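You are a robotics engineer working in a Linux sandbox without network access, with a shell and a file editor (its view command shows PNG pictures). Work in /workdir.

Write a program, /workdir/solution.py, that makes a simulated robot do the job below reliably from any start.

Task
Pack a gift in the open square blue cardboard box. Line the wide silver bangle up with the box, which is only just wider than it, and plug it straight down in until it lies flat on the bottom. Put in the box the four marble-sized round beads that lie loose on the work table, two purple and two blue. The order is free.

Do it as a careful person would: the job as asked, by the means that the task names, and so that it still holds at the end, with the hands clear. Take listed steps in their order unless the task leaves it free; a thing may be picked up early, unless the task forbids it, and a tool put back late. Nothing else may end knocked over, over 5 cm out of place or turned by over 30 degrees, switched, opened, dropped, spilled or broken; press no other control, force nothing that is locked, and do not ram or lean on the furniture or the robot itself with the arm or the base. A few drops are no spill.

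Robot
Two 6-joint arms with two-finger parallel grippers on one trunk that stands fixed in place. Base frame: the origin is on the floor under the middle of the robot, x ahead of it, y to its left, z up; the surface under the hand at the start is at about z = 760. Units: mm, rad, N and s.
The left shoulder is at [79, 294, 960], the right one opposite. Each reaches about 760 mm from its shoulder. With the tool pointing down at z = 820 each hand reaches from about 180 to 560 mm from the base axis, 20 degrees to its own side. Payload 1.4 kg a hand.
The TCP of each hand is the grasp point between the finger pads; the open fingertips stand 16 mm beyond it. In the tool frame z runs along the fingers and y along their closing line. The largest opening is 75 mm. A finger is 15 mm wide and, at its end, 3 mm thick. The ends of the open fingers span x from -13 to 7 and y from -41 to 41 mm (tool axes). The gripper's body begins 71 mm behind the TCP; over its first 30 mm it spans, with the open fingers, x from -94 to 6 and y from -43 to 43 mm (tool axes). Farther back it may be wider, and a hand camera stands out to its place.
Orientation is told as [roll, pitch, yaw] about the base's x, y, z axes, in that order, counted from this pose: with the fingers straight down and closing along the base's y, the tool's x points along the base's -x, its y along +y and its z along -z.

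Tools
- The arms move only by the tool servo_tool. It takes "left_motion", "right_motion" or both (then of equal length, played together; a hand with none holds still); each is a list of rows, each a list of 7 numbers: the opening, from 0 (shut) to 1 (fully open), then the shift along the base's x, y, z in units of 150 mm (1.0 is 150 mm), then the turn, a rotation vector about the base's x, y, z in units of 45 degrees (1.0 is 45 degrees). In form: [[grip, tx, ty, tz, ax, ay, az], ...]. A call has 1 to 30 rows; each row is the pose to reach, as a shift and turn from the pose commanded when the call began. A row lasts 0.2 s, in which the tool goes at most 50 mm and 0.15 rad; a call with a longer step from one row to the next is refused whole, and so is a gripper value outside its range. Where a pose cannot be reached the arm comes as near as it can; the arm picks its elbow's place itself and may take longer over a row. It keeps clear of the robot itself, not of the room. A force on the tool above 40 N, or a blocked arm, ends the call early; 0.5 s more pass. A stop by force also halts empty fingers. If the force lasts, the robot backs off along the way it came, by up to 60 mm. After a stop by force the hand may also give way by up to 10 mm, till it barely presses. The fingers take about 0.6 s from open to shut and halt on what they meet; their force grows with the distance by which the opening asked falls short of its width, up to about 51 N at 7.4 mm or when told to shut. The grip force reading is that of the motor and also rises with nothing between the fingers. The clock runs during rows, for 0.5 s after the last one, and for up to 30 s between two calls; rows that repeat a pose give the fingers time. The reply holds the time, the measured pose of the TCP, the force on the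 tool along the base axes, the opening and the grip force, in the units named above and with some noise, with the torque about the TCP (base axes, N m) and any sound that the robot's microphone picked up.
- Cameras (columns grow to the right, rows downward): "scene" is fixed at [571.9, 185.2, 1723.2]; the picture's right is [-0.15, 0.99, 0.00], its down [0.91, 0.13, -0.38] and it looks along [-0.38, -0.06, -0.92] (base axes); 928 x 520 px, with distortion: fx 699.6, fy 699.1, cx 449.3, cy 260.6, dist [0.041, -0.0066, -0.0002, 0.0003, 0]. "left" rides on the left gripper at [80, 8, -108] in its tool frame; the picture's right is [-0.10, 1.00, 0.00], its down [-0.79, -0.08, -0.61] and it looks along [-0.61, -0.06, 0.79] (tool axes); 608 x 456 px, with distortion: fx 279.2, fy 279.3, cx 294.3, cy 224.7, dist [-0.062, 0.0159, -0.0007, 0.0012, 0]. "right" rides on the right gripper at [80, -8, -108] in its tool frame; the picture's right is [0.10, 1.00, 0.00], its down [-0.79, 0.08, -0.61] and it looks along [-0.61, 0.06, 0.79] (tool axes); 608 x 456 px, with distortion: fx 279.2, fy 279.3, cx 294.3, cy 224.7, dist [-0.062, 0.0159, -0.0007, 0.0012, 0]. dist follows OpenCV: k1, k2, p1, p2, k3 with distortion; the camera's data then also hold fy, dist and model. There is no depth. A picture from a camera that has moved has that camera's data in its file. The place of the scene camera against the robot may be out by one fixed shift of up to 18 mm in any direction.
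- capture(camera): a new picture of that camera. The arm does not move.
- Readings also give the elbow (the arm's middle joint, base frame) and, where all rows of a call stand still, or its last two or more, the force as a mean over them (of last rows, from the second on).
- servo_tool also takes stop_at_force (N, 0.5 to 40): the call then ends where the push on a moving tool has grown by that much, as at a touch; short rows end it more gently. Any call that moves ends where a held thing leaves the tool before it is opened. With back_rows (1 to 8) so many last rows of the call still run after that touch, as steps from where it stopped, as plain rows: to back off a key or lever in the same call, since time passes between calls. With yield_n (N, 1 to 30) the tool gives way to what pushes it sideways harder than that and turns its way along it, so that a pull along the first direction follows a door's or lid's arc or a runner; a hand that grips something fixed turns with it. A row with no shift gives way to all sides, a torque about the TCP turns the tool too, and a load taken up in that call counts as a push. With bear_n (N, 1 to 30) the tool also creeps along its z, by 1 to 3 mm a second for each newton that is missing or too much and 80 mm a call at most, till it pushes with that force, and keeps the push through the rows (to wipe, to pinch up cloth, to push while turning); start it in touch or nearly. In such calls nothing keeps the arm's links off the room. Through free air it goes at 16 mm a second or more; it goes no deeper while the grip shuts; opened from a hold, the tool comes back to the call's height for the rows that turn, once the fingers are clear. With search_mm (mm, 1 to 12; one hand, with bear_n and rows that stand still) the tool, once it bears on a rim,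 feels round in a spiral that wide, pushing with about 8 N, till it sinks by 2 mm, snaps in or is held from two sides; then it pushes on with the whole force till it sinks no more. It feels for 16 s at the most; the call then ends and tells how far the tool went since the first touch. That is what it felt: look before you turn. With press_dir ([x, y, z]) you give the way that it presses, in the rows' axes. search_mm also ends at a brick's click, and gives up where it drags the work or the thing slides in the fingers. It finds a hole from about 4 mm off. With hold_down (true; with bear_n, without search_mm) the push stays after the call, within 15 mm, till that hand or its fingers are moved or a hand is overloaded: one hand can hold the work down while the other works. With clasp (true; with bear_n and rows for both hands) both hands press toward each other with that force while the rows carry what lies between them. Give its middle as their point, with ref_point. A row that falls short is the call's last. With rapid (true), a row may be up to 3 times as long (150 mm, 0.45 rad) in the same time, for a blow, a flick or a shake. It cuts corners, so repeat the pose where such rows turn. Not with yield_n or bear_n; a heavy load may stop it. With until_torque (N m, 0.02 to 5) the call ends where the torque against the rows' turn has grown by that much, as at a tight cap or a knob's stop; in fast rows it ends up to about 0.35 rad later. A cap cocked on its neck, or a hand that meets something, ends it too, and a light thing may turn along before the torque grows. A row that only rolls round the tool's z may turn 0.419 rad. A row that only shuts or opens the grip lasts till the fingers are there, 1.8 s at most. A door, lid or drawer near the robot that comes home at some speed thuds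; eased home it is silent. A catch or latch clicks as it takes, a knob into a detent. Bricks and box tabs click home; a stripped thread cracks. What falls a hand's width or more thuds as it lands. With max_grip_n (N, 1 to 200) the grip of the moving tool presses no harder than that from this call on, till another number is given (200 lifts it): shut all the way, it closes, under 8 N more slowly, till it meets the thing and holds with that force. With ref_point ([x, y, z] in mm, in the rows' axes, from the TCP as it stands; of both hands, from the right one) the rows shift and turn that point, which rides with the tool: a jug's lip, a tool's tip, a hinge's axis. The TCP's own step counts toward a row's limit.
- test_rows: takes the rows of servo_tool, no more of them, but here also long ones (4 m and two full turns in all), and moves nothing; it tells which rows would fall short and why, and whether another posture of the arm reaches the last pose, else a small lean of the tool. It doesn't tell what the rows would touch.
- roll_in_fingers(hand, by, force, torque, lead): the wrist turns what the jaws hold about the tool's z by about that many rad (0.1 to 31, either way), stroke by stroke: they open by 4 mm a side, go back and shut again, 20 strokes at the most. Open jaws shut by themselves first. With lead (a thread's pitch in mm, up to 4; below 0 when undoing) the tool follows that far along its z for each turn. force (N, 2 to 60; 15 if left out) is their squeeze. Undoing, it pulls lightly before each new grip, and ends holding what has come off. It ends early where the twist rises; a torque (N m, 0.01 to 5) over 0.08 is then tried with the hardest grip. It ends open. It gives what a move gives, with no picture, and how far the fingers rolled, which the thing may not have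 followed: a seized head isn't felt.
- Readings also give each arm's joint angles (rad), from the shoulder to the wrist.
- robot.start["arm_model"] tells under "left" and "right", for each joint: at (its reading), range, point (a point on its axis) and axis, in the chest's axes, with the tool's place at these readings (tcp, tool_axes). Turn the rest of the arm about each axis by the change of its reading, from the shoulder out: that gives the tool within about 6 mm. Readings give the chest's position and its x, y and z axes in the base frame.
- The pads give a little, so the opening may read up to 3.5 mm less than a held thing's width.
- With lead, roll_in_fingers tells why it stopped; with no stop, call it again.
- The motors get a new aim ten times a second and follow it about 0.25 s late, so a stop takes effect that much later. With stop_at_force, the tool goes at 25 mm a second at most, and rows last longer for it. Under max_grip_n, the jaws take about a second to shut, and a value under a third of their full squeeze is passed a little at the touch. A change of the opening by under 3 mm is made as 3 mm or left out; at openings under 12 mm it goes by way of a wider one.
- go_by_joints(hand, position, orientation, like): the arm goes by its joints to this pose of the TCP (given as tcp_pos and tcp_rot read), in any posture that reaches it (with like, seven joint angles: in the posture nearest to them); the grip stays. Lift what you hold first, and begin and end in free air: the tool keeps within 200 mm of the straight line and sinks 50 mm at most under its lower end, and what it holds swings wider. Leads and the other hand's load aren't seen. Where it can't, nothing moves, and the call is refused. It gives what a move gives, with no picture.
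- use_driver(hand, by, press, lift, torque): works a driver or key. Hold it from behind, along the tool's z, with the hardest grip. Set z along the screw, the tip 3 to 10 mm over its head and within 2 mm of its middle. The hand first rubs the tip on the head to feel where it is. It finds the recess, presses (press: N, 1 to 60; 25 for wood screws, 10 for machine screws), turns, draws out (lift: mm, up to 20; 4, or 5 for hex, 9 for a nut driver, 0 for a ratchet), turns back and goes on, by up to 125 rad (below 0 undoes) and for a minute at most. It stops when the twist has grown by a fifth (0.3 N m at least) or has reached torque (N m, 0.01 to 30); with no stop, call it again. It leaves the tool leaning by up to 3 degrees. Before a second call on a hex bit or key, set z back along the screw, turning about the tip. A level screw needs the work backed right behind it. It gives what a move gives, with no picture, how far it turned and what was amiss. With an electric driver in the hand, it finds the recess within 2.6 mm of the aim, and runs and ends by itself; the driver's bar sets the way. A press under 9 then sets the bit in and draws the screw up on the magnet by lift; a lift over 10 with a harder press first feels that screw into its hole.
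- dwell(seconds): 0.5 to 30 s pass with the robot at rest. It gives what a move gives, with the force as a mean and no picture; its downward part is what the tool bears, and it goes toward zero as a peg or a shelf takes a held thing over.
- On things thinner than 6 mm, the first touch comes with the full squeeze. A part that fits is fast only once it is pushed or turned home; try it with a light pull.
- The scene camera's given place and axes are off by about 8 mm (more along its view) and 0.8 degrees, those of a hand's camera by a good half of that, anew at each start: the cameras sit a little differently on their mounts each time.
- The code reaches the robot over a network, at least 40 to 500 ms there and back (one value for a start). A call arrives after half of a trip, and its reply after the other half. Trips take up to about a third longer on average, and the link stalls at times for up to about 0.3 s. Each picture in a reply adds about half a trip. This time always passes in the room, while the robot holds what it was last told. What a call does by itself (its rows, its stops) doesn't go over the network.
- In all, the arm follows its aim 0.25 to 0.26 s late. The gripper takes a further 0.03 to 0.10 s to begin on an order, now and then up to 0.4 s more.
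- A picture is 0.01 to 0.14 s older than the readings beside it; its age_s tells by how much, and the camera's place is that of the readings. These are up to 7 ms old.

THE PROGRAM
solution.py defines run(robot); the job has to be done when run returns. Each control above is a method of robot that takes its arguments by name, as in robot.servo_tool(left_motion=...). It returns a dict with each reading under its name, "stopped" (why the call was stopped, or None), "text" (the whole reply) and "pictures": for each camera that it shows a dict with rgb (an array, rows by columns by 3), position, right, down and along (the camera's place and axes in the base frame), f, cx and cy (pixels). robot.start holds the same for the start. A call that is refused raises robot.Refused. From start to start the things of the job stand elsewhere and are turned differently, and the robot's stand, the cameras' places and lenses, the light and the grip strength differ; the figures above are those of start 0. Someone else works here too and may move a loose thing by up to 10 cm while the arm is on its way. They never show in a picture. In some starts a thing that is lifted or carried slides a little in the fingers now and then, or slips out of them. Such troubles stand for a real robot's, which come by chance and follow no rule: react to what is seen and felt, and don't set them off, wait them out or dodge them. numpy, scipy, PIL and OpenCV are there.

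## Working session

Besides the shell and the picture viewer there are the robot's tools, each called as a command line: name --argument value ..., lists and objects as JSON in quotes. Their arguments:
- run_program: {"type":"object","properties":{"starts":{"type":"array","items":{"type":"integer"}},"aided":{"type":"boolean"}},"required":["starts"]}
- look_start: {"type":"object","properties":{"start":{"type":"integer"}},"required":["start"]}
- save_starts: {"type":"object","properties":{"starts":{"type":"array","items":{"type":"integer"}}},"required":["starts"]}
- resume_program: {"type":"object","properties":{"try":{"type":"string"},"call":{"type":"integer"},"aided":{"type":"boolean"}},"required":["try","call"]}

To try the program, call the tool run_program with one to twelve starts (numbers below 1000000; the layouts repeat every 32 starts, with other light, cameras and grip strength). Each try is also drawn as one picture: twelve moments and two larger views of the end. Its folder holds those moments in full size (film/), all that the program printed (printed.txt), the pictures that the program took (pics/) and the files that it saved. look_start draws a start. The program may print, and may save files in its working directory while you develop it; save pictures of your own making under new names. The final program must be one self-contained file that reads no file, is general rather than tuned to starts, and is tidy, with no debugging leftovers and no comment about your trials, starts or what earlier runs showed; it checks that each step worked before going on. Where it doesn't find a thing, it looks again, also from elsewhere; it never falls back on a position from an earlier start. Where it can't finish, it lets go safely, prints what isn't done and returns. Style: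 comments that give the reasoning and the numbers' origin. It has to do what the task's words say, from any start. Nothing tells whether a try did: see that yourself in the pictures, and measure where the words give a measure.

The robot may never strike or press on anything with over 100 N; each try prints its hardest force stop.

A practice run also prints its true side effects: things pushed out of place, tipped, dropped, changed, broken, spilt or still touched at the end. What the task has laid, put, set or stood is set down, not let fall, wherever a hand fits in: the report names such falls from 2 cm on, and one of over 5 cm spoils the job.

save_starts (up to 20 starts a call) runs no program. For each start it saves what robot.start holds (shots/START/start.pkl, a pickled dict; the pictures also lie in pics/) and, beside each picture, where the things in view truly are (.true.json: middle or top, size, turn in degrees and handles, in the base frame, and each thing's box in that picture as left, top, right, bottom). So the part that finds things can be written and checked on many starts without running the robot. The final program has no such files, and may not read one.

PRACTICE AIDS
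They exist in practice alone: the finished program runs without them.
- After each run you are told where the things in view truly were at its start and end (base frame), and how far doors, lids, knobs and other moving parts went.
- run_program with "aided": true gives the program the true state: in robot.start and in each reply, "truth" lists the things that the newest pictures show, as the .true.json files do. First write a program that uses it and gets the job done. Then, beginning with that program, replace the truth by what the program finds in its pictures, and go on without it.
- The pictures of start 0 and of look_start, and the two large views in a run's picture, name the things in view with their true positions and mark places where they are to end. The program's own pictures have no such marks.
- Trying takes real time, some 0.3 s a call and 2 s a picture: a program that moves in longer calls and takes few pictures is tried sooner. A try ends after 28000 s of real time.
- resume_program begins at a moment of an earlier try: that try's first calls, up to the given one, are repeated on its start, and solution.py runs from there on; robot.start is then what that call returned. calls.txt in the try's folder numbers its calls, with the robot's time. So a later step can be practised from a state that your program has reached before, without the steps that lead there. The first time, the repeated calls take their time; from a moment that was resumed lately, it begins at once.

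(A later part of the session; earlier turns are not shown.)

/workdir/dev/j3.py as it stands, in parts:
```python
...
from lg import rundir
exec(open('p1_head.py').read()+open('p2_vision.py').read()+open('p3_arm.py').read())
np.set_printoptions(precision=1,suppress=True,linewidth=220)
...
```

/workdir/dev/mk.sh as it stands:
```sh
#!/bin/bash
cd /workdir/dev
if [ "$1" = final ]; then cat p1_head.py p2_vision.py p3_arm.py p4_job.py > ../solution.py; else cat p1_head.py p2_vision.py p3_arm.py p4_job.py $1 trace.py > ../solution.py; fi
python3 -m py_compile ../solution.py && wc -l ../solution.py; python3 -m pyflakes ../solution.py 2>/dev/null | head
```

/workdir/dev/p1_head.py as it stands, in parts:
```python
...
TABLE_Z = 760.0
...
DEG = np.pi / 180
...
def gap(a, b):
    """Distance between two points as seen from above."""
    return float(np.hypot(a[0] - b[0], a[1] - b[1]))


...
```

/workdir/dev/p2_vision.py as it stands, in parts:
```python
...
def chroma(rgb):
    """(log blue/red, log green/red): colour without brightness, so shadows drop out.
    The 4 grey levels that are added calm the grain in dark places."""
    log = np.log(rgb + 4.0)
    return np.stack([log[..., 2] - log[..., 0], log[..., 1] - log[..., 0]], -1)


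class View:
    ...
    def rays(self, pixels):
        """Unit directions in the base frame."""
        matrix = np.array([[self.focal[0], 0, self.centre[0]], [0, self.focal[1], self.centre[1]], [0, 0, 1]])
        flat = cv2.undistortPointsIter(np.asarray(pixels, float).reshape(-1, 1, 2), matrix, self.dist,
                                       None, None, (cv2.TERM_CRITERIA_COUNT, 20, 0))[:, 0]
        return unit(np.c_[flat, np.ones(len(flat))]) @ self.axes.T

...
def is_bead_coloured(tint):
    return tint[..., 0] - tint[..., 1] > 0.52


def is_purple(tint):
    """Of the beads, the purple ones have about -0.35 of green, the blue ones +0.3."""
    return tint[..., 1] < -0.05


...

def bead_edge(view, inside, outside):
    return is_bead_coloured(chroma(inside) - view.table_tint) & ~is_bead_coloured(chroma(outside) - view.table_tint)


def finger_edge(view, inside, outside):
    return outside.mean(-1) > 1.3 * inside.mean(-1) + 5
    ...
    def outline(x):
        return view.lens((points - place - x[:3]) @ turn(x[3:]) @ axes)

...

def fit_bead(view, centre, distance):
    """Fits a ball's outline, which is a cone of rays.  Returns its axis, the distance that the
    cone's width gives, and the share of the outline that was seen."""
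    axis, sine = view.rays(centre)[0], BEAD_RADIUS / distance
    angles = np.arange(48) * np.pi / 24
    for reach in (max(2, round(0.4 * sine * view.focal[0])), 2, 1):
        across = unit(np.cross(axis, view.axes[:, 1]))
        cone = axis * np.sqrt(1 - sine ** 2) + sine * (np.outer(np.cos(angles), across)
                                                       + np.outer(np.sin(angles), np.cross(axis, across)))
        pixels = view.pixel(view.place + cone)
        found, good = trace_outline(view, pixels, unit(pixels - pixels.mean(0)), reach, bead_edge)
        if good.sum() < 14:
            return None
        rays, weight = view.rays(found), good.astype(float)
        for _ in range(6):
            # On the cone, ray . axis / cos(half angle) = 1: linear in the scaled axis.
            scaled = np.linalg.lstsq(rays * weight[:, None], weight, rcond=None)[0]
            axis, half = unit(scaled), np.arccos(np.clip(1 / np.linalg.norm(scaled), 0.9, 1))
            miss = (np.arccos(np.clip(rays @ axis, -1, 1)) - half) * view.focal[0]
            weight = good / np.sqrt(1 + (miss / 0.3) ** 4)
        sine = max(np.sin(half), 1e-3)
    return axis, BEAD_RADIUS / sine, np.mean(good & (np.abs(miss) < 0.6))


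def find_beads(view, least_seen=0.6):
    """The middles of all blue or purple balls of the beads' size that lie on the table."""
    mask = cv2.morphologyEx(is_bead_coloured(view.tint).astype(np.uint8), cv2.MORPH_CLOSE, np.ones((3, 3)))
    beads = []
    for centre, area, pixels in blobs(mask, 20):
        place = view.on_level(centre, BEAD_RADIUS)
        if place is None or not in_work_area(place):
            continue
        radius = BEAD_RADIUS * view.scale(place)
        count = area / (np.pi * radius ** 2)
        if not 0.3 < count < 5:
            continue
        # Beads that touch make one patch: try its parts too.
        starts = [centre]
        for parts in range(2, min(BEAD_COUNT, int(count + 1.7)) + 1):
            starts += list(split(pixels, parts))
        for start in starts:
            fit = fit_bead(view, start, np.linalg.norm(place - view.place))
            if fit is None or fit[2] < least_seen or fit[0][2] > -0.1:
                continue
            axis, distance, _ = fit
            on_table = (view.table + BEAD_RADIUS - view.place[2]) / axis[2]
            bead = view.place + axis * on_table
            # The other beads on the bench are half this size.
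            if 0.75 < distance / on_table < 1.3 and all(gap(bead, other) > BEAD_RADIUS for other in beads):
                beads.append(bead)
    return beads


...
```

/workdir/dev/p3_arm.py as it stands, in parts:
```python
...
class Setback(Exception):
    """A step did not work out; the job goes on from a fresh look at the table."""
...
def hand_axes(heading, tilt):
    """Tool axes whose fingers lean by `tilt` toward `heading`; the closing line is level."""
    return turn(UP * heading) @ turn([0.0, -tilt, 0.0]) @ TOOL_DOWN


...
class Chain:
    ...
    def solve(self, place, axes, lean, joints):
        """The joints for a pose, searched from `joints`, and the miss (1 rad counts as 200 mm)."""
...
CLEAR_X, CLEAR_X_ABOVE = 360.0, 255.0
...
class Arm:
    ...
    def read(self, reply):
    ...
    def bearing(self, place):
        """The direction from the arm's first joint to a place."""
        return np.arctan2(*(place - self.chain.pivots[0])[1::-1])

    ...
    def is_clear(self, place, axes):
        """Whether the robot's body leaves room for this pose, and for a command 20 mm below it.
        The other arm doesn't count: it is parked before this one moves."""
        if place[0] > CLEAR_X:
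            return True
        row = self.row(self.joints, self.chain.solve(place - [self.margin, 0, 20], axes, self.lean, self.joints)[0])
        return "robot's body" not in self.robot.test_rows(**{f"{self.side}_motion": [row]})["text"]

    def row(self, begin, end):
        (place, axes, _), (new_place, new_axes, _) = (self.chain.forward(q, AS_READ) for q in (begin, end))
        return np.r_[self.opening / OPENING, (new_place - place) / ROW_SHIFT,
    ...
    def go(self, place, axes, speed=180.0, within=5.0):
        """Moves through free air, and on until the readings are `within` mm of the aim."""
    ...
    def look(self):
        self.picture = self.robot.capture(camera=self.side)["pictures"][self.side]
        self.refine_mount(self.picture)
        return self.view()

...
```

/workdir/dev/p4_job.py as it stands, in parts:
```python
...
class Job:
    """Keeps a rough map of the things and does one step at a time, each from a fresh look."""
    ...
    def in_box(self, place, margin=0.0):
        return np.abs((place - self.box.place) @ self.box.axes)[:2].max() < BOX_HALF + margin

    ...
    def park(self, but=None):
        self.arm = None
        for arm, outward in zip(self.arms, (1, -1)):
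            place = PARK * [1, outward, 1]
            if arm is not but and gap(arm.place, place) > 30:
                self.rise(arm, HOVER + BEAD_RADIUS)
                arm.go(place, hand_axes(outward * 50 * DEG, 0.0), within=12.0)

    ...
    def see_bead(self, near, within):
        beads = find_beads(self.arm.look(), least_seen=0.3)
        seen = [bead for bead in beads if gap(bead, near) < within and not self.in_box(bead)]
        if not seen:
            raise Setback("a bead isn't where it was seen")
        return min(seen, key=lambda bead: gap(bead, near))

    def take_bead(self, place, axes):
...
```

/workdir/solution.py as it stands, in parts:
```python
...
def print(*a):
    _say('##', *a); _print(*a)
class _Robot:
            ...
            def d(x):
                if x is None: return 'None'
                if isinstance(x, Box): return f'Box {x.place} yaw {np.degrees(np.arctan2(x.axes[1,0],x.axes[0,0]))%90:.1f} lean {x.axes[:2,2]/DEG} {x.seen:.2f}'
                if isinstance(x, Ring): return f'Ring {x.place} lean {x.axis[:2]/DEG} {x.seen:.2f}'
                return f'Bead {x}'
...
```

```bash
cd /workdir/dev; cat t_b2.py; cat t_b.py | head -40; sed -n 1,12p ../runs/033_start75/trace.txt | cut -c1-220; grep -n "test " ../runs/033_start75/trace.txt | sed -n 1,70p | cut -c1-170
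```

```text
from show import *
import glob,os
from multiprocessing import Pool
import show; G=show.__dict__
def old(t): return t[...,0]-t[...,1]>0.52
def mk(k,th=0.52): return lambda t: t[...,0]-t[...,1]-k*np.minimum(t[...,1],0)>th
VARS=[old,mk(0.7),mk(1.0),mk(0.5,0.42),mk(0.7,0.40)]
def job(run):
    V,_=views(run); out=[]
    for n,v in sorted(V.items()):
        if not v['info'] or not 30<v['info']['width']<38 or any(k!='Bead' for k,_ in v['found']): continue
        w=make(v); p=v['info']['place']
        G['is_bead_coloured']=VARS[1]
        bs=[b for b in find_beads(w,0.3) if gap(b,p)<30]
        if not bs: out.append((run,n,None)); continue
        b=bs[0]; c=w.pixel(b); d=np.linalg.norm(b-w.place)
        t=w.sample(w.pixel(np.vstack([circle(b,unit(b-w.place),r,16) for r in (2,4,6)])),w.tint)
        res=[]
        for f in VARS:
            G['is_bead_coloured']=f
            fit=fit_bead(w,c,d); all_=find_beads(w,0.3); near=[x for x in all_ if gap(x,b)<5]
            res.append((fit[2] if fit and near else 0, gap(near[0],b) if near else 0, len(all_)))
        out.append((run,n,np.median(t[:,1])<-0.05,np.percentile(t[:,0]-t[:,1],20),res))
    return out
if __name__=='__main__':
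    runs=[os.path.basename(d).lstrip('0').replace('start','') for d in sorted(glob.glob('../runs/02[56]_*')+glob.glob('../runs/03[13]_*')) if os.path.exists(d+'/trace.pkl')]
    cv2.setNumThreads(1)
    with Pool(2) as p: R=sum(p.map(job,runs),[])
    print('none',[r[:2] for r in R if r[2] is None]); R=[r for r in R if r[2] is not None]
    np.set_printoptions(precision=2,suppress=True)
    for purple in (True,False):
        S=[r for r in R if r[2]==purple]; print('purple' if purple else 'blue',len(S),'b-g p20: pct 0,2,10,50',np.percentile([r[3] for r in S],[0,2,10,50]))
        A=np.array([r[4] for r in S])
        for i in range(len(VARS)): print('  var',i,'seen pct 0,2,10,50',np.percentile(A[:,i,0],[0,2,10,50]),'max shift',A[:,i,1].max().round(2),'total found',A[:,i,2].sum())
from show import *
np.set_printoptions(precision=2,suppress=True)
ims=[]
for run,n,c in (('33_75',109,(310,128)),('33_75',111,(291,179)),('33_43',114,(290,176)),('33_43',119,(289,207))):
    V,_=views(run); w=make(V[n])
    mask = cv2.morphologyEx(is_bead_coloured(w.tint).astype(np.uint8), cv2.MORPH_CLOSE, np.ones((3, 3)))
    x,y=c; t=w.tint[y-6:y+7,x-6:x+7].reshape(-1,2)
    print(run,n,'table tint',w.table_tint,'bead tint',np.median(t,0),'b-g',np.percentile(t[:,0]-t[:,1],[10,50,90]),'rgb',np.median(w.image[y-6:y+7,x-6:x+7].reshape(-1,3),0),'beside',w.tint[y,x+25],w.image[y,x+25], find_beads(w,0.3))
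    for centre, area, pixels in blobs(mask, 20):
        if np.hypot(*(centre-c))<30:
            place=w.on_level(centre,8); print('   blob',centre,area/(np.pi*(8*w.scale(place))**2),place,fit_bead(w,centre,np.linalg.norm(place-w.place)),np.linalg.norm(place-w.place))
    im=draw(w,[('Bead',(b,b,1)) for b in find_beads(w,0.3)],(x-30,y-30,x+30,y+30),5)
    m=cv2.resize(np.clip((w.tint[...,0]-w.tint[...,1])[y-30:y+30,x-30:x+30]*255,0,255).astype(np.uint8),None,fx=5,fy=5,interpolation=0)
    m=cv2.cvtColor(m,cv2.COLOR_GRAY2BGR); m[m[...,0]>0.52*255,2]=255
    ims.append(np.vstack([im,m]))
cv2.imwrite('v0.png',np.hstack(ims))
[1] t=3 l to [255. 515. 950.] rpy [ 0.  0. 50.] d [-18.8  63.1 -26. ] err [-0.6  0.1 -1.4] [ 0.1  0.3 -0.1] F [-2.1, -2.5, -1.8] w 75.0  
[2] t=7 r to [ 255. -515.  950.] rpy [  0.   0. -50.] d [ -40.1 -365.9  -27. ] err [-2.7 -0.1 -0.7] [0.2 0.7 0.3] F [-2.5, 3.3, -1.8] w 75.0  
[3] capture scene
     find_box Box [336.7 -64.4 747.9] yaw 39.2 lean [0.2 0.1] 0.98 (0.1s)
     find_packed  (0.0s)
     find_bangle Ring [455.4 263.9 771. ] lean [0.5 0.1] 0.27 (0.4s)
     find_beads Bead [ 438.  -102.5  768. ] | Bead [ 346.8 -227.   768. ] | Bead [ 291.9 -144.3  768. ] | Bead [262.8 312.2 768. ] (0.1s)
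[4] test every row is in reach
[5] test every row is in reach
[6] t=13 l to [336.7 -64.4 837.9] rpy [  0.  -10.  -52.8] d [  82.3 -579.5 -110.7] err [-0.4 -1.2 -0.3] [-0.1  0.2  0.1] F [-4.2, 7.0, 0.4] w 75.0  
[7] capture left
     find_box Box [331.5 -91.8 764.1] yaw 37.2 lean [-1.8  0.1] 0.98 (0.1s)
8:[4] test every row is in reach
9:[5] test every row is in reach
18:[10] test every row is in reach
19:[11] test every row is in reach
64:[45] test every row is in reach
65:[46] test every row is in reach
66:[47] test left hand would fall short: row 1 (row 1: the arm would meet the robot's body; short by 94.0 mm and 0.209 rad; no clear posture reaches the last pose 
67:[48] test left hand would fall short: row 1 (row 1: the arm would meet the robot's body; short by 120.0 mm and 0.262 rad; no clear posture reaches the last pose
68:[49] test left hand would fall short: row 1 (row 1: the arm would meet the robot's body; short by 64.0 mm and 0.14 rad; no clear posture reaches the last pose f
69:[50] test left hand would fall short: row 1 (row 1: the arm would meet the robot's body; short by 143.0 mm and 0.314 rad; no clear posture reaches the last pose
70:[51] test left hand would fall short: row 1 (row 1: the arm would meet the robot's body; short by 35.0 mm and 0.087 rad; no clear posture reaches the last pose 
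71:[52] test left hand would fall short: row 1 (row 1: the arm would meet the robot's body; short by 161.0 mm and 0.349 rad; no clear posture reaches the last pose
72:[53] test left hand would fall short: row 1 (row 1: the arm would meet the robot's body; short by 97.0 mm and 0.314 rad; no clear posture reaches the last pose 
73:[54] test left hand would fall short: row 1 (row 1: the arm would meet the robot's body; short by 121.0 mm and 0.401 rad; no clear posture reaches the last pose
74:[55] test left hand would fall short: row 1 (row 1: the arm would meet the robot's body; short by 66.0 mm and 0.209 rad; no clear posture reaches the last pose 
75:[56] test left hand would fall short: row 1 (row 1: the arm would meet the robot's body; short by 145.0 mm and 0.471 rad; no clear posture reaches the last pose
76:[57] test left hand would fall short: row 1 (row 1: the arm would meet the robot's body; short by 36.0 mm and 0.122 rad; no clear posture reaches the last pose 
77:[58] test left hand would fall short: row 1 (row 1: the arm would meet the robot's body; short by 164.0 mm and 0.559 rad; no clear posture reaches the last pose
78:[59] test left hand would fall short: row 1 (row 1: the arm would meet the robot's body; short by 181.0 mm and 0.611 rad; no clear posture reaches the last pose
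79:[60] test left hand would fall short: row 1 (row 1: the arm would meet the robot's body; short by 74.0 mm and 0.087 rad; no clear posture reaches the last pose 
80:[61] test left hand would fall short: row 1 (row 1: the arm would meet the robot's body; short by 98.0 mm and 0.122 rad; no clear posture reaches the last pose 
81:[62] test left hand would fall short: row 1 (row 1: the arm would meet the robot's body; short by 50.0 mm and 0.052 rad; no clear posture reaches the last pose 
82:[63] test left hand would fall short: row 1 (row 1: the arm would meet the robot's body; short by 118.0 mm and 0.14 rad; no clear posture reaches the last pose 
83:[64] test left hand would fall short: row 1 (row 1: the arm would meet the robot's body; short by 22.0 mm and 0.035 rad; no clear posture reaches the last pose 
84:[65] test left hand would fall short: row 1 (row 1: the arm would meet the robot's body; short by 136.0 mm and 0.157 rad; no clear posture reaches the last pose
85:[66] test left hand would fall short: row 1 (row 1: the arm would meet the robot's body; short by 153.0 mm and 0.192 rad; no clear posture reaches the last pose
86:[67] test left hand would fall short: row 1 (row 1: the arm would meet the robot's body; short by 97.0 mm and 0.419 rad; no clear posture reaches the last pose 
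87:[68] test left hand would fall short: row 1 (row 1: the arm would meet the robot's body; short by 120.0 mm and 0.524 rad; no clear posture reaches the last pose
88:[69] test left hand would fall short: row 1 (row 1: the arm would meet the robot's body; short by 64.0 mm and 0.262 rad; no clear posture reaches the last pose 
89:[70] test left hand would fall short: row 1 (row 1: the arm would meet the robot's body; short by 141.0 mm and 0.628 rad; no clear posture reaches the last pose
90:[71] test left hand would fall short: row 1 (row 1: the arm would meet the robot's body; short by 27.0 mm and 0.122 rad; no clear posture reaches the last pose 
91:[72] test left hand would fall short: row 1 (row 1: the arm would meet the robot's body; short by 161.0 mm and 0.716 rad; no clear posture reaches the last pose
92:[73] test left hand would fall short: row 1 (row 1: the arm would meet the robot's body; short by 180.0 mm and 0.803 rad; no clear posture reaches the last pose
93:[74] test left hand would fall short: row 1 (row 1: the arm would meet the robot's body; short by 194.0 mm and 0.873 rad; no clear posture reaches the last pose
94:[75] test every row is in reach
95:[76] test every row is in reach
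96:[77] test every row is in reach
97:[78] test left hand would fall short: row 1 (row 1: the arm would meet the robot's body; short by 94.0 mm and 0.209 rad; no clear posture reaches the last pose 
98:[79] test left hand would fall short: row 1 (row 1: the arm would meet the robot's body; short by 120.0 mm and 0.262 rad; no clear posture reaches the last pose
99:[80] test left hand would fall short: row 1 (row 1: the arm would meet the robot's body; short by 64.0 mm and 0.14 rad; no clear posture reaches the last pose f
100:[81] test left hand would fall short: row 1 (row 1: the arm would meet the robot's body; short by 143.0 mm and 0.314 rad; no clear posture reaches the last pose
101:[82] test left hand would fall short: row 1 (row 1: the arm would meet the robot's body; short by 35.0 mm and 0.087 rad; no clear posture reaches the last pose 
102:[83] test left hand would fall short: row 1 (row 1: the arm would meet the robot's body; short by 161.0 mm and 0.349 rad; no clear posture reaches the last pose
103:[84] test left hand would fall short: row 1 (row 1: the arm would meet the robot's body; short by 97.0 mm and 0.314 rad; no clear posture reaches the last pose 
104:[85] test left hand would fall short: row 1 (row 1: the arm would meet the robot's body; short by 121.0 mm and 0.401 rad; no clear posture reaches the last pose
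105:[86] test left hand would fall short: row 1 (row 1: the arm would meet the robot's body; short by 66.0 mm and 0.209 rad; no clear posture reaches the last pose 
106:[87] test left hand would fall short: row 1 (row 1: the arm would meet the robot's body; short by 145.0 mm and 0.471 rad; no clear posture reaches the last pose
107:[88] test left hand would fall short: row 1 (row 1: the arm would meet the robot's body; short by 36.0 mm and 0.122 rad; no clear posture reaches the last pose 
108:[89] test left hand would fall short: row 1 (row 1: the arm would meet the robot's body; short by 164.0 mm and 0.559 rad; no clear posture reaches the last pose
109:[90] test left hand would fall short: row 1 (row 1: the arm would meet the robot's body; short by 181.0 mm and 0.611 rad; no clear posture reaches the last pose
110:[91] test left hand would fall short: row 1 (row 1: the arm would meet the robot's body; short by 74.0 mm and 0.087 rad; no clear posture reaches the last pose 
111:[92] test left hand would fall short: row 1 (row 1: the arm would meet the robot's body; short by 98.0 mm and 0.122 rad; no clear posture reaches the last pose 
112:[93] test left hand would fall short: row 1 (row 1: the arm would meet the robot's body; short by 50.0 mm and 0.052 rad; no clear posture reaches the last pose 
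113:[94] test left hand would fall short: row 1 (row 1: the arm would meet the robot's body; short by 118.0 mm and 0.14 rad; no clear posture reaches the last pose 
114:[95] test left hand would fall short: row 1 (row 1: the arm would meet the robot's body; short by 22.0 mm and 0.035 rad; no clear posture reaches the last pose 
115:[96] test left hand would fall short: row 1 (row 1: the arm would meet the robot's body; short by 136.0 mm and 0.157 rad; no clear posture reaches the last pose
116:[97] test left hand would fall short: row 1 (row 1: the arm would meet the robot's body; short by 153.0 mm and 0.192 rad; no clear posture reaches the last pose
117:[98] test left hand would fall short: row 1 (row 1: the arm would meet the robot's body; short by 97.0 mm and 0.419 rad; no clear posture reaches the last pose 
118:[99] test left hand would fall short: row 1 (row 1: the arm would meet the robot's body; short by 120.0 mm and 0.524 rad; no clear posture reaches the last pose
119:[100] test left hand would fall short: row 1 (row 1: the arm would meet the robot's body; short by 64.0 mm and 0.262 rad; no clear posture reaches the last pose 
120:[101] test left hand would fall short: row 1 (row 1: the arm would meet the robot's body; short by 141.0 mm and 0.628 rad; no clear posture reaches the last pose
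121:[102] test left hand would fall short: row 1 (row 1: the arm would meet the robot's body; short by 27.0 mm and 0.122 rad; no clear posture reaches the last pose 
122:[103] test left hand would fall short: row 1 (row 1: the arm would meet the robot's body; short by 161.0 mm and 0.716 rad; no clear posture reaches the last pose
123:[104] test left hand would fall short: row 1 (row 1: the arm would meet the robot's body; short by 180.0 mm and 0.803 rad; no clear posture reaches the last pose
124:[105] test left hand would fall short: row 1 (row 1: the arm would meet the robot's body; short by 194.0 mm and 0.873 rad; no clear posture reaches the last pose
125:[106] test every row is in reach
140:[115] test every row is in reach
141:[116] test every row is in reach
142:[117] test every row is in reach
151:[122] test left hand would fall short: row 1 (row 1: the arm would meet the other arm; short by 154.0 mm and 0.454 rad; no clear posture reaches the last pose fr
```

```bash
cd /workdir/dev; cp p2_vision.py p2_v8.py; cp p3_arm.py p3_v9.py; cp p4_job.py p4_v9.py
python3 - <<'E'
import re
def sub(f,a,b):
    s=open(f).read(); assert s.count(a)==1,(f,a,s.count(a)); open(f,'w').write(s.replace(a,b))
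sub('p3_arm.py','''        """Whether the robot's body leaves room for this pose, and for a command 20 mm below it.
        The other arm doesn't count: it is parked before this one moves."""
        if place[0] > CLEAR_X:
            return True
        row = self.row(self.joints, self.chain.solve(place - [self.margin, 0, 20], axes, self.lean, self.joints)[0])
        return "robot's body" not in self.robot.test_rows(**{f"{self.side}_motion": [row]})["text"]
''','''        """Whether the robot's body leaves room for this pose, and for a command 20 mm below it.
        The way there is tested too, so it comes in from well ahead of the body.  The other arm
        doesn't count: it is parked before this one moves."""
        if place[0] > CLEAR_X:
            return True
        way = np.r_[CLEAR_X, place[1], TABLE_Z + 100], place - [self.margin, 0, 20]
        rows = [self.row(self.joints, self.chain.solve(point, axes, self.lean, self.joints)[0]) for point in way]
        return "robot's body" not in self.robot.test_rows(**{f"{self.side}_motion": rows})["text"]
''')
E
cat > probe_two.py <<'E'

def run(robot):
    import re
    job = Job(robot); job.park(); arm = job.arms[0]
    arm.go(np.array([336.7, -64.4, 837.9]), hand_axes(-52.8 * DEG, 10 * DEG))
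    for place in (np.array([262.8, 312.2, 770]), np.array([262.8, 200, 770]), np.array([262.8, 50, 770]), np.array([262.8, -50, 770])):
        for name, first in (('direct', None), ('above', np.r_[place[:2], 950]), ('ahead', np.r_[CLEAR_X, place[1], 860])):
            out = []
            for swerve in (0, 25, -25, -50):
                for tilt in (0, 5, 10, 15):
                    axes = hand_axes(arm.bearing(place) + swerve * DEG, tilt * DEG)
                    way = ([] if first is None else [first]) + [place - [20, 0, 20]]
                    rows = [arm.row(arm.joints, arm.chain.solve(p, axes, arm.lean, arm.joints)[0]) for p in way]
                    text = robot.test_rows(left_motion=rows)['text']
                    m = re.findall(r"row (\d+): ([^;]*); short by ([\d.]+)", text)
                    out.append(','.join(f"r{a}{'b' if 'body' in b else '?'}{float(c):.0f}" for a, b, c in m) or 'ok')
                out.append('|')
            print(place, name, *out)
    print(text)
E
cat p1_head.py p2_vision.py p3_arm.py p4_job.py probe_two.py > ../solution.py
```

```text
(no output)
```

run_program --starts '[75]'

```text
start 75: the program ran to its end; ended at 23 s after 195 calls; force stops 0; side effects: none; picture: runs/034_start75/film.png
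truly, at the start (base frame, mm): silver bangle middle [455.0, 249.0, 769.0], turned 160.0 degrees; gift box middle [333.0, -83.0, 773.0], turned 129.0 degrees; large amethyst bead middle [291.0, -167.0, 768.0], turned -47.0 degrees; large amethyst bead middle [261.0, 299.0, 768.0], turned -91.0 degrees; large lapis bead middle [347.0, -251.0, 768.0], turned -138.0 degrees; large lapis bead middle [440.0, -124.0, 768.0], turned 76.0 degrees; round pendant blank middle [566.0, -32.0, 761.0], turned -90.0 degrees; turquoise bead middle [575.0, 455.0, 764.0], turned -43.0 degrees; round-nose pliers handle middle [589.0, -215.0, 764.0], turned to -0.0 degrees (shut 17.0, open 0.0); flat-nose pliers middle [607.0, 373.0, 764.0], turned -18.0 degrees; round-nose pliers middle [613.0, -242.0, 764.0], turned 28.0 degrees; steel bench block middle [590.0, 570.0, 769.0], turned -84.0 degrees; flat-nose pliers handle middle [610.0, 408.0, 764.0], turned to -0.0 degrees (shut 17.0, open 0.0); copper disc middle [565.0, 635.0, 761.0], turned -90.0 degrees; peacock pendant middle [588.0, 47.0, 766.0], turned -90.0 degrees; stone bead link middle [609.0, 32.0, 764.0], turned -90.0 degrees
truly, at the end (base frame, mm): silver bangle middle [455.0, 249.0, 769.0], turned 160.0 degrees; gift box middle [333.0, -83.0, 773.0], turned 129.0 degrees; large amethyst bead middle [291.0, -167.0, 768.0], turned -47.0 degrees; large amethyst bead middle [261.0, 299.0, 768.0], turned -91.0 degrees; large lapis bead middle [347.0, -251.0, 768.0], turned -138.0 degrees; round pendant blank middle [566.0, -32.0, 761.0], turned -90.0 degrees; peacock pendant middle [588.0, 47.0, 766.0], turned -90.0 degrees; stone bead link middle [609.0, 32.0, 764.0], turned -90.0 degrees; wire-wrapped silk bead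 middle [626.0, 6.0, 765.0], turned -91.0 degrees; round-nose pliers handle middle [589.0, -215.0, 764.0], turned to -0.0 degrees (shut 17.0, open 0.0); stone bead link middle [609.0, 63.0, 764.0], turned 90.0 degrees; stone bead link middle [639.0, -18.0, 764.0], turned 174.0 degrees; round-nose pliers middle [613.0, -242.0, 764.0], turned 28.0 degrees; wire-wrapped silk bead middle [663.0, -29.0, 765.0], turned -39.0 degrees; wire-wrapped silk bead middle [633.0, 84.0, 765.0], turned -128.0 degrees; chain-nose pliers middle [580.0, 147.0, 764.0], turned -90.0 degrees
truly, parts that move: round-nose pliers handle turns from 17 (shut) to 0 (open) degrees: -0 at the start, -0 to -0 on the way, -0 at the end; flat-nose pliers handle turns from 17 (shut) to 0 (open) degrees: -0 at the start, -0 to -0 on the way, -0 at the end
[262.8 312.2 770. ] direct r1b39 r1b79 r1b109 r1b133 | r1b35 r1b72 r1b106 r1b136 | r1b21 r1b55 r1b83 r1b109 | ok ok r1b18 r1b37 |
[262.8 312.2 770. ] above r2b5 r2b13 r2b22 r2b133 | r2b4 r2b13 r2b22 r2b32 | r2b5 r2b13 r2b22 r2b32 | ok ok r2b12 r2b27 |
[262.8 312.2 770. ] ahead r2b10 r2b22 r2b35 r2b48 | r2b5 r2b18 r2b29 r2b40 | r2b6 r2b18 r2b30 r2b42 | ok ok r2b7 r2b15 |
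[262.8 200.  770. ] direct r1b14 r1b37 r1b58 r1b77 | r1b30 r1b58 r1b79 r1b96 | ok ok ok r1b11 | ok ok ok ok |
[262.8 200.  770. ] above r2b8 r2b16 r2b25 r2b34 | r2b7 r2b15 r2b25 r2b33 | ok ok ok r2b20 | ok ok ok ok |
[262.8 200.  770. ] ahead r2b5 r2b16 r2b29 r2b40 | r2b11 r2b23 r2b36 r2b48 | ok ok ok r2b5 | ok ok ok ok |
[262.8  50.  770. ] direct ok ok ok r1b6 | r1b6 r1b21 r1b34 r1b45 | ok ok ok ok | r1b4 ok ok ok |
[262.8  50.  770. ] above ok ok ok r2b22 | r2b8 r2b17 r2b26 r2b35 | ok ok ok ok | r2b24 r2b14 ok ok |
[262.8  50.  770. ] ahead ok ok ok r2b4 | r2b5 r2b16 r2b28 r2b40 | ok ok ok ok | r2b4 ok ok ok |
[262.8 -50.  770. ] direct ok ok ok ok | ok r1b8 r1b19 r1b27 | ok ok ok ok | r1b10 r1b9 r1b7 r1b6 |
[262.8 -50.  770. ] above ok ok ok ok | ok r2b15 r2b25 r2b35 | ok ok ok ok | r2b65 r2b58 r2b50 r2b42 |
[262.8 -50.  770. ] ahead ok ok ok ok | ok r2b10 r2b22 r2b34 | ok ok ok ok | r2b19 r2b16 r2b14 r2b11 |
left hand would fall short: row 2 (row 2: the arm would meet the robot's body; short by 11.0 mm and 0.0 rad; no clear posture reaches the last pose from here; it does with the tool turned by [0.087, 0.244, -0.07] rad about the base axes)
```

```bash
cd /workdir/dev; cp p3_v9.py p3_arm.py
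python3 - <<'E'
def sub(f,a,b):
    s=open(f).read(); assert s.count(a)==1,(f,a,s.count(a)); open(f,'w').write(s.replace(a,b))
f='p2_vision.py'
sub(f,'''def is_purple(tint):
''','''def is_shaded_bead_coloured(tint):
    """In the hand's shadow a purple bead is nearly black and its colour weak, so here a lack of
    green counts too.  Purple tool handles pass as well: this is for where a bead is expected."""
    return tint[..., 0] - tint[..., 1] - 0.7 * np.minimum(tint[..., 1], 0) > 0.52


def is_purple(tint):
''')
sub(f,'''def bead_edge(view, inside, outside):
    return is_bead_coloured(chroma(inside) - view.table_tint) & ~is_bead_coloured(chroma(outside) - view.table_tint)


''','')
sub(f,'''def fit_bead(view, centre, distance):
    """Fits a ball's outline, which is a cone of rays.  Returns its axis, the distance that the
    cone's width gives, and the share of the outline that was seen."""
''','''def fit_bead(view, centre, distance, has_colour):
    """Fits a ball's outline, which is a cone of rays.  Returns its axis, the distance that the
    cone's width gives, and the share of the outline that was seen."""
    def bead_edge(view, inside, outside):
        return has_colour(chroma(inside) - view.table_tint) & ~has_colour(chroma(outside) - view.table_tint)

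''')
sub(f,'''def find_beads(view, least_seen=0.6):
''','''def find_beads(view, least_seen=0.6, has_colour=is_bead_coloured):
''')
sub(f,'''    mask = cv2.morphologyEx(is_bead_coloured(view.tint).astype(np.uint8), cv2.MORPH_CLOSE, np.ones((3, 3)))
    beads = []
''','''    mask = cv2.morphologyEx(has_colour(view.tint).astype(np.uint8), cv2.MORPH_CLOSE, np.ones((3, 3)))
    beads = []
''')
sub(f,'''fit_bead(view, start, np.linalg.norm(place - view.place))''','''fit_bead(view, start, np.linalg.norm(place - view.place), has_colour)''')
f='p4_job.py'
sub(f,'''        beads = find_beads(self.arm.look(), least_seen=0.3)
        seen = [bead for bead in beads if gap(bead, near) < within and not self.in_box(bead)]
        if not seen:
            raise Setback("a bead isn't where it was seen")
        return min(seen, key=lambda bead: gap(bead, near))
''','''        """The loose bead nearest to a place.  The fingers may hide most of its outline."""
        view = self.arm.look()
        for has_colour, reach in ((is_shaded_bead_coloured, min(within, 30.0)), (is_bead_coloured, within)):
            beads = find_beads(view, 0.3, has_colour)
            seen = [bead for bead in beads if gap(bead, near) < reach and not self.in_box(bead)]
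            if seen:
                return min(seen, key=lambda bead: gap(bead, near))
        raise Setback("a bead isn't where it was seen")
''')
E
./mk.sh
```

```text
1676 ../solution.py
```

run_program --starts '[75,107]'

```text
start 75: the program ran to its end; ended at 197 s after 224 calls; force stops 0; side effects: none; picture: runs/035_start75/film.png
truly, at the start (base frame, mm): silver bangle middle [455.0, 249.0, 769.0], turned 160.0 degrees; gift box middle [333.0, -83.0, 773.0], turned 129.0 degrees; large amethyst bead middle [291.0, -167.0, 768.0], turned -47.0 degrees; large amethyst bead middle [261.0, 299.0, 768.0], turned -91.0 degrees; large lapis bead middle [347.0, -251.0, 768.0], turned -138.0 degrees; large lapis bead middle [440.0, -124.0, 768.0], turned 76.0 degrees; round pendant blank middle [566.0, -32.0, 761.0], turned -90.0 degrees; turquoise bead middle [575.0, 455.0, 764.0], turned -43.0 degrees; round-nose pliers handle middle [589.0, -215.0, 764.0], turned to -0.0 degrees (shut 17.0, open 0.0); flat-nose pliers middle [607.0, 373.0, 764.0], turned -18.0 degrees; round-nose pliers middle [613.0, -242.0, 764.0], turned 28.0 degrees; steel bench block middle [590.0, 570.0, 769.0], turned -84.0 degrees; flat-nose pliers handle middle [610.0, 408.0, 764.0], turned to -0.0 degrees (shut 17.0, open 0.0); copper disc middle [565.0, 635.0, 761.0], turned -90.0 degrees; peacock pendant middle [588.0, 47.0, 766.0], turned -90.0 degrees; stone bead link middle [609.0, 32.0, 764.0], turned -90.0 degrees
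truly, at the end (base frame, mm): silver bangle middle [321.0, -78.0, 773.0], turned 115.0 degrees; gift box middle [321.0, -78.0, 773.0], turned 129.0 degrees; large amethyst bead middle [310.0, -88.0, 772.0], turned -37.0 degrees; large amethyst bead middle [335.0, -91.0, 772.0], turned -95.0 degrees; large lapis bead middle [330.0, -56.0, 772.0], turned 10.0 degrees; large lapis bead middle [314.0, -69.0, 772.0], turned 91.0 degrees; leather polishing block middle [570.0, -480.0, 772.0], turned -20.0 degrees; turquoise bead middle [575.0, 455.0, 764.0], turned -43.0 degrees; copper disc middle [565.0, 635.0, 761.0], turned -90.0 degrees; steel bench block middle [590.0, 570.0, 769.0], turned -84.0 degrees; flat-nose pliers middle [607.0, 373.0, 764.0], turned -18.0 degrees; flat-nose pliers handle middle [610.0, 408.0, 764.0], turned to -0.0 degrees (shut 17.0, open 0.0); copper disc middle [605.0, 650.0, 761.0], turned -90.0 degrees; howlite bead middle [560.0, -305.0, 764.0], turned 4.0 degrees; measuring jug middle [620.0, -680.0, 832.0], turned 155.0 degrees; finger ring middle [630.0, -590.0, 762.0], turned -90.0 degrees
truly, parts that move: round-nose pliers handle turns from 17 (shut) to 0 (open) degrees: -0 at the start, -0 to -0 on the way, -0 at the end; flat-nose pliers handle turns from 17 (shut) to 0 (open) degrees: -0 at the start, -0 to -0 on the way, -0 at the end; chain-nose pliers handle turns from 17 (shut) to 0 (open) degrees: -0 at the start, -0 to -0 on the way, -0 at the end

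start 107: the program ran to its end; ended at 246 s after 223 calls; force stops 0; side effects: none; picture: runs/035_start107/film.png
truly, at the start (base frame, mm): silver bangle middle [455.0, 249.0, 769.0], turned 160.0 degrees; gift box middle [333.0, -83.0, 773.0], turned 129.0 degrees; large amethyst bead middle [291.0, -167.0, 768.0], turned -47.0 degrees; large amethyst bead middle [261.0, 299.0, 768.0], turned -91.0 degrees; large lapis bead middle [347.0, -251.0, 768.0], turned -138.0 degrees; large lapis bead middle [440.0, -124.0, 768.0], turned 76.0 degrees; round pendant blank middle [566.0, -32.0, 761.0], turned -90.0 degrees; round-nose pliers handle middle [589.0, -215.0, 764.0], turned to -0.0 degrees (shut 17.0, open 0.0); howlite bead middle [560.0, -305.0, 764.0], turned 4.0 degrees; round-nose pliers middle [613.0, -242.0, 764.0], turned 28.0 degrees; peacock pendant middle [588.0, 47.0, 766.0], turned -90.0 degrees; chain-nose pliers middle [580.0, 147.0, 764.0], turned -90.0 degrees; stone bead link middle [609.0, 63.0, 764.0], turned 90.0 degrees; stone bead link middle [609.0, 32.0, 764.0], turned -90.0 degrees; chain-nose pliers handle middle [616.0, 155.0, 764.0], turned to -0.0 degrees (shut 17.0, open 0.0); wire-wrapped silk bead middle [626.0, 6.0, 765.0], turned -91.0 degrees
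truly, at the end (base frame, mm): silver bangle middle [324.0, -80.0, 773.0], turned 114.0 degrees; gift box middle [323.0, -80.0, 773.0], turned 129.0 degrees; large amethyst bead middle [344.0, -85.0, 772.0], turned -51.0 degrees; large amethyst bead middle [332.0, -57.0, 772.0], turned 122.0 degrees; large lapis bead middle [308.0, -94.0, 772.0], turned -92.0 degrees; large lapis bead middle [321.0, -73.0, 772.0], turned 91.0 degrees; leather polishing block middle [570.0, -480.0, 772.0], turned -20.0 degrees; howlite bead middle [560.0, -305.0, 764.0], turned 4.0 degrees; measuring jug middle [620.0, -680.0, 832.0], turned 155.0 degrees
truly, parts that move: round-nose pliers handle turns from 17 (shut) to 0 (open) degrees: -0 at the start, -0 to -0 on the way, -0 at the end; chain-nose pliers handle turns from 17 (shut) to 0 (open) degrees: -0 at the start, -0 to -0 on the way, -0 at the end; flat-nose pliers handle turns from 17 (shut) to 0 (open) degrees: -0 at the start, -0 to -0 on the way, -0 at the end
```

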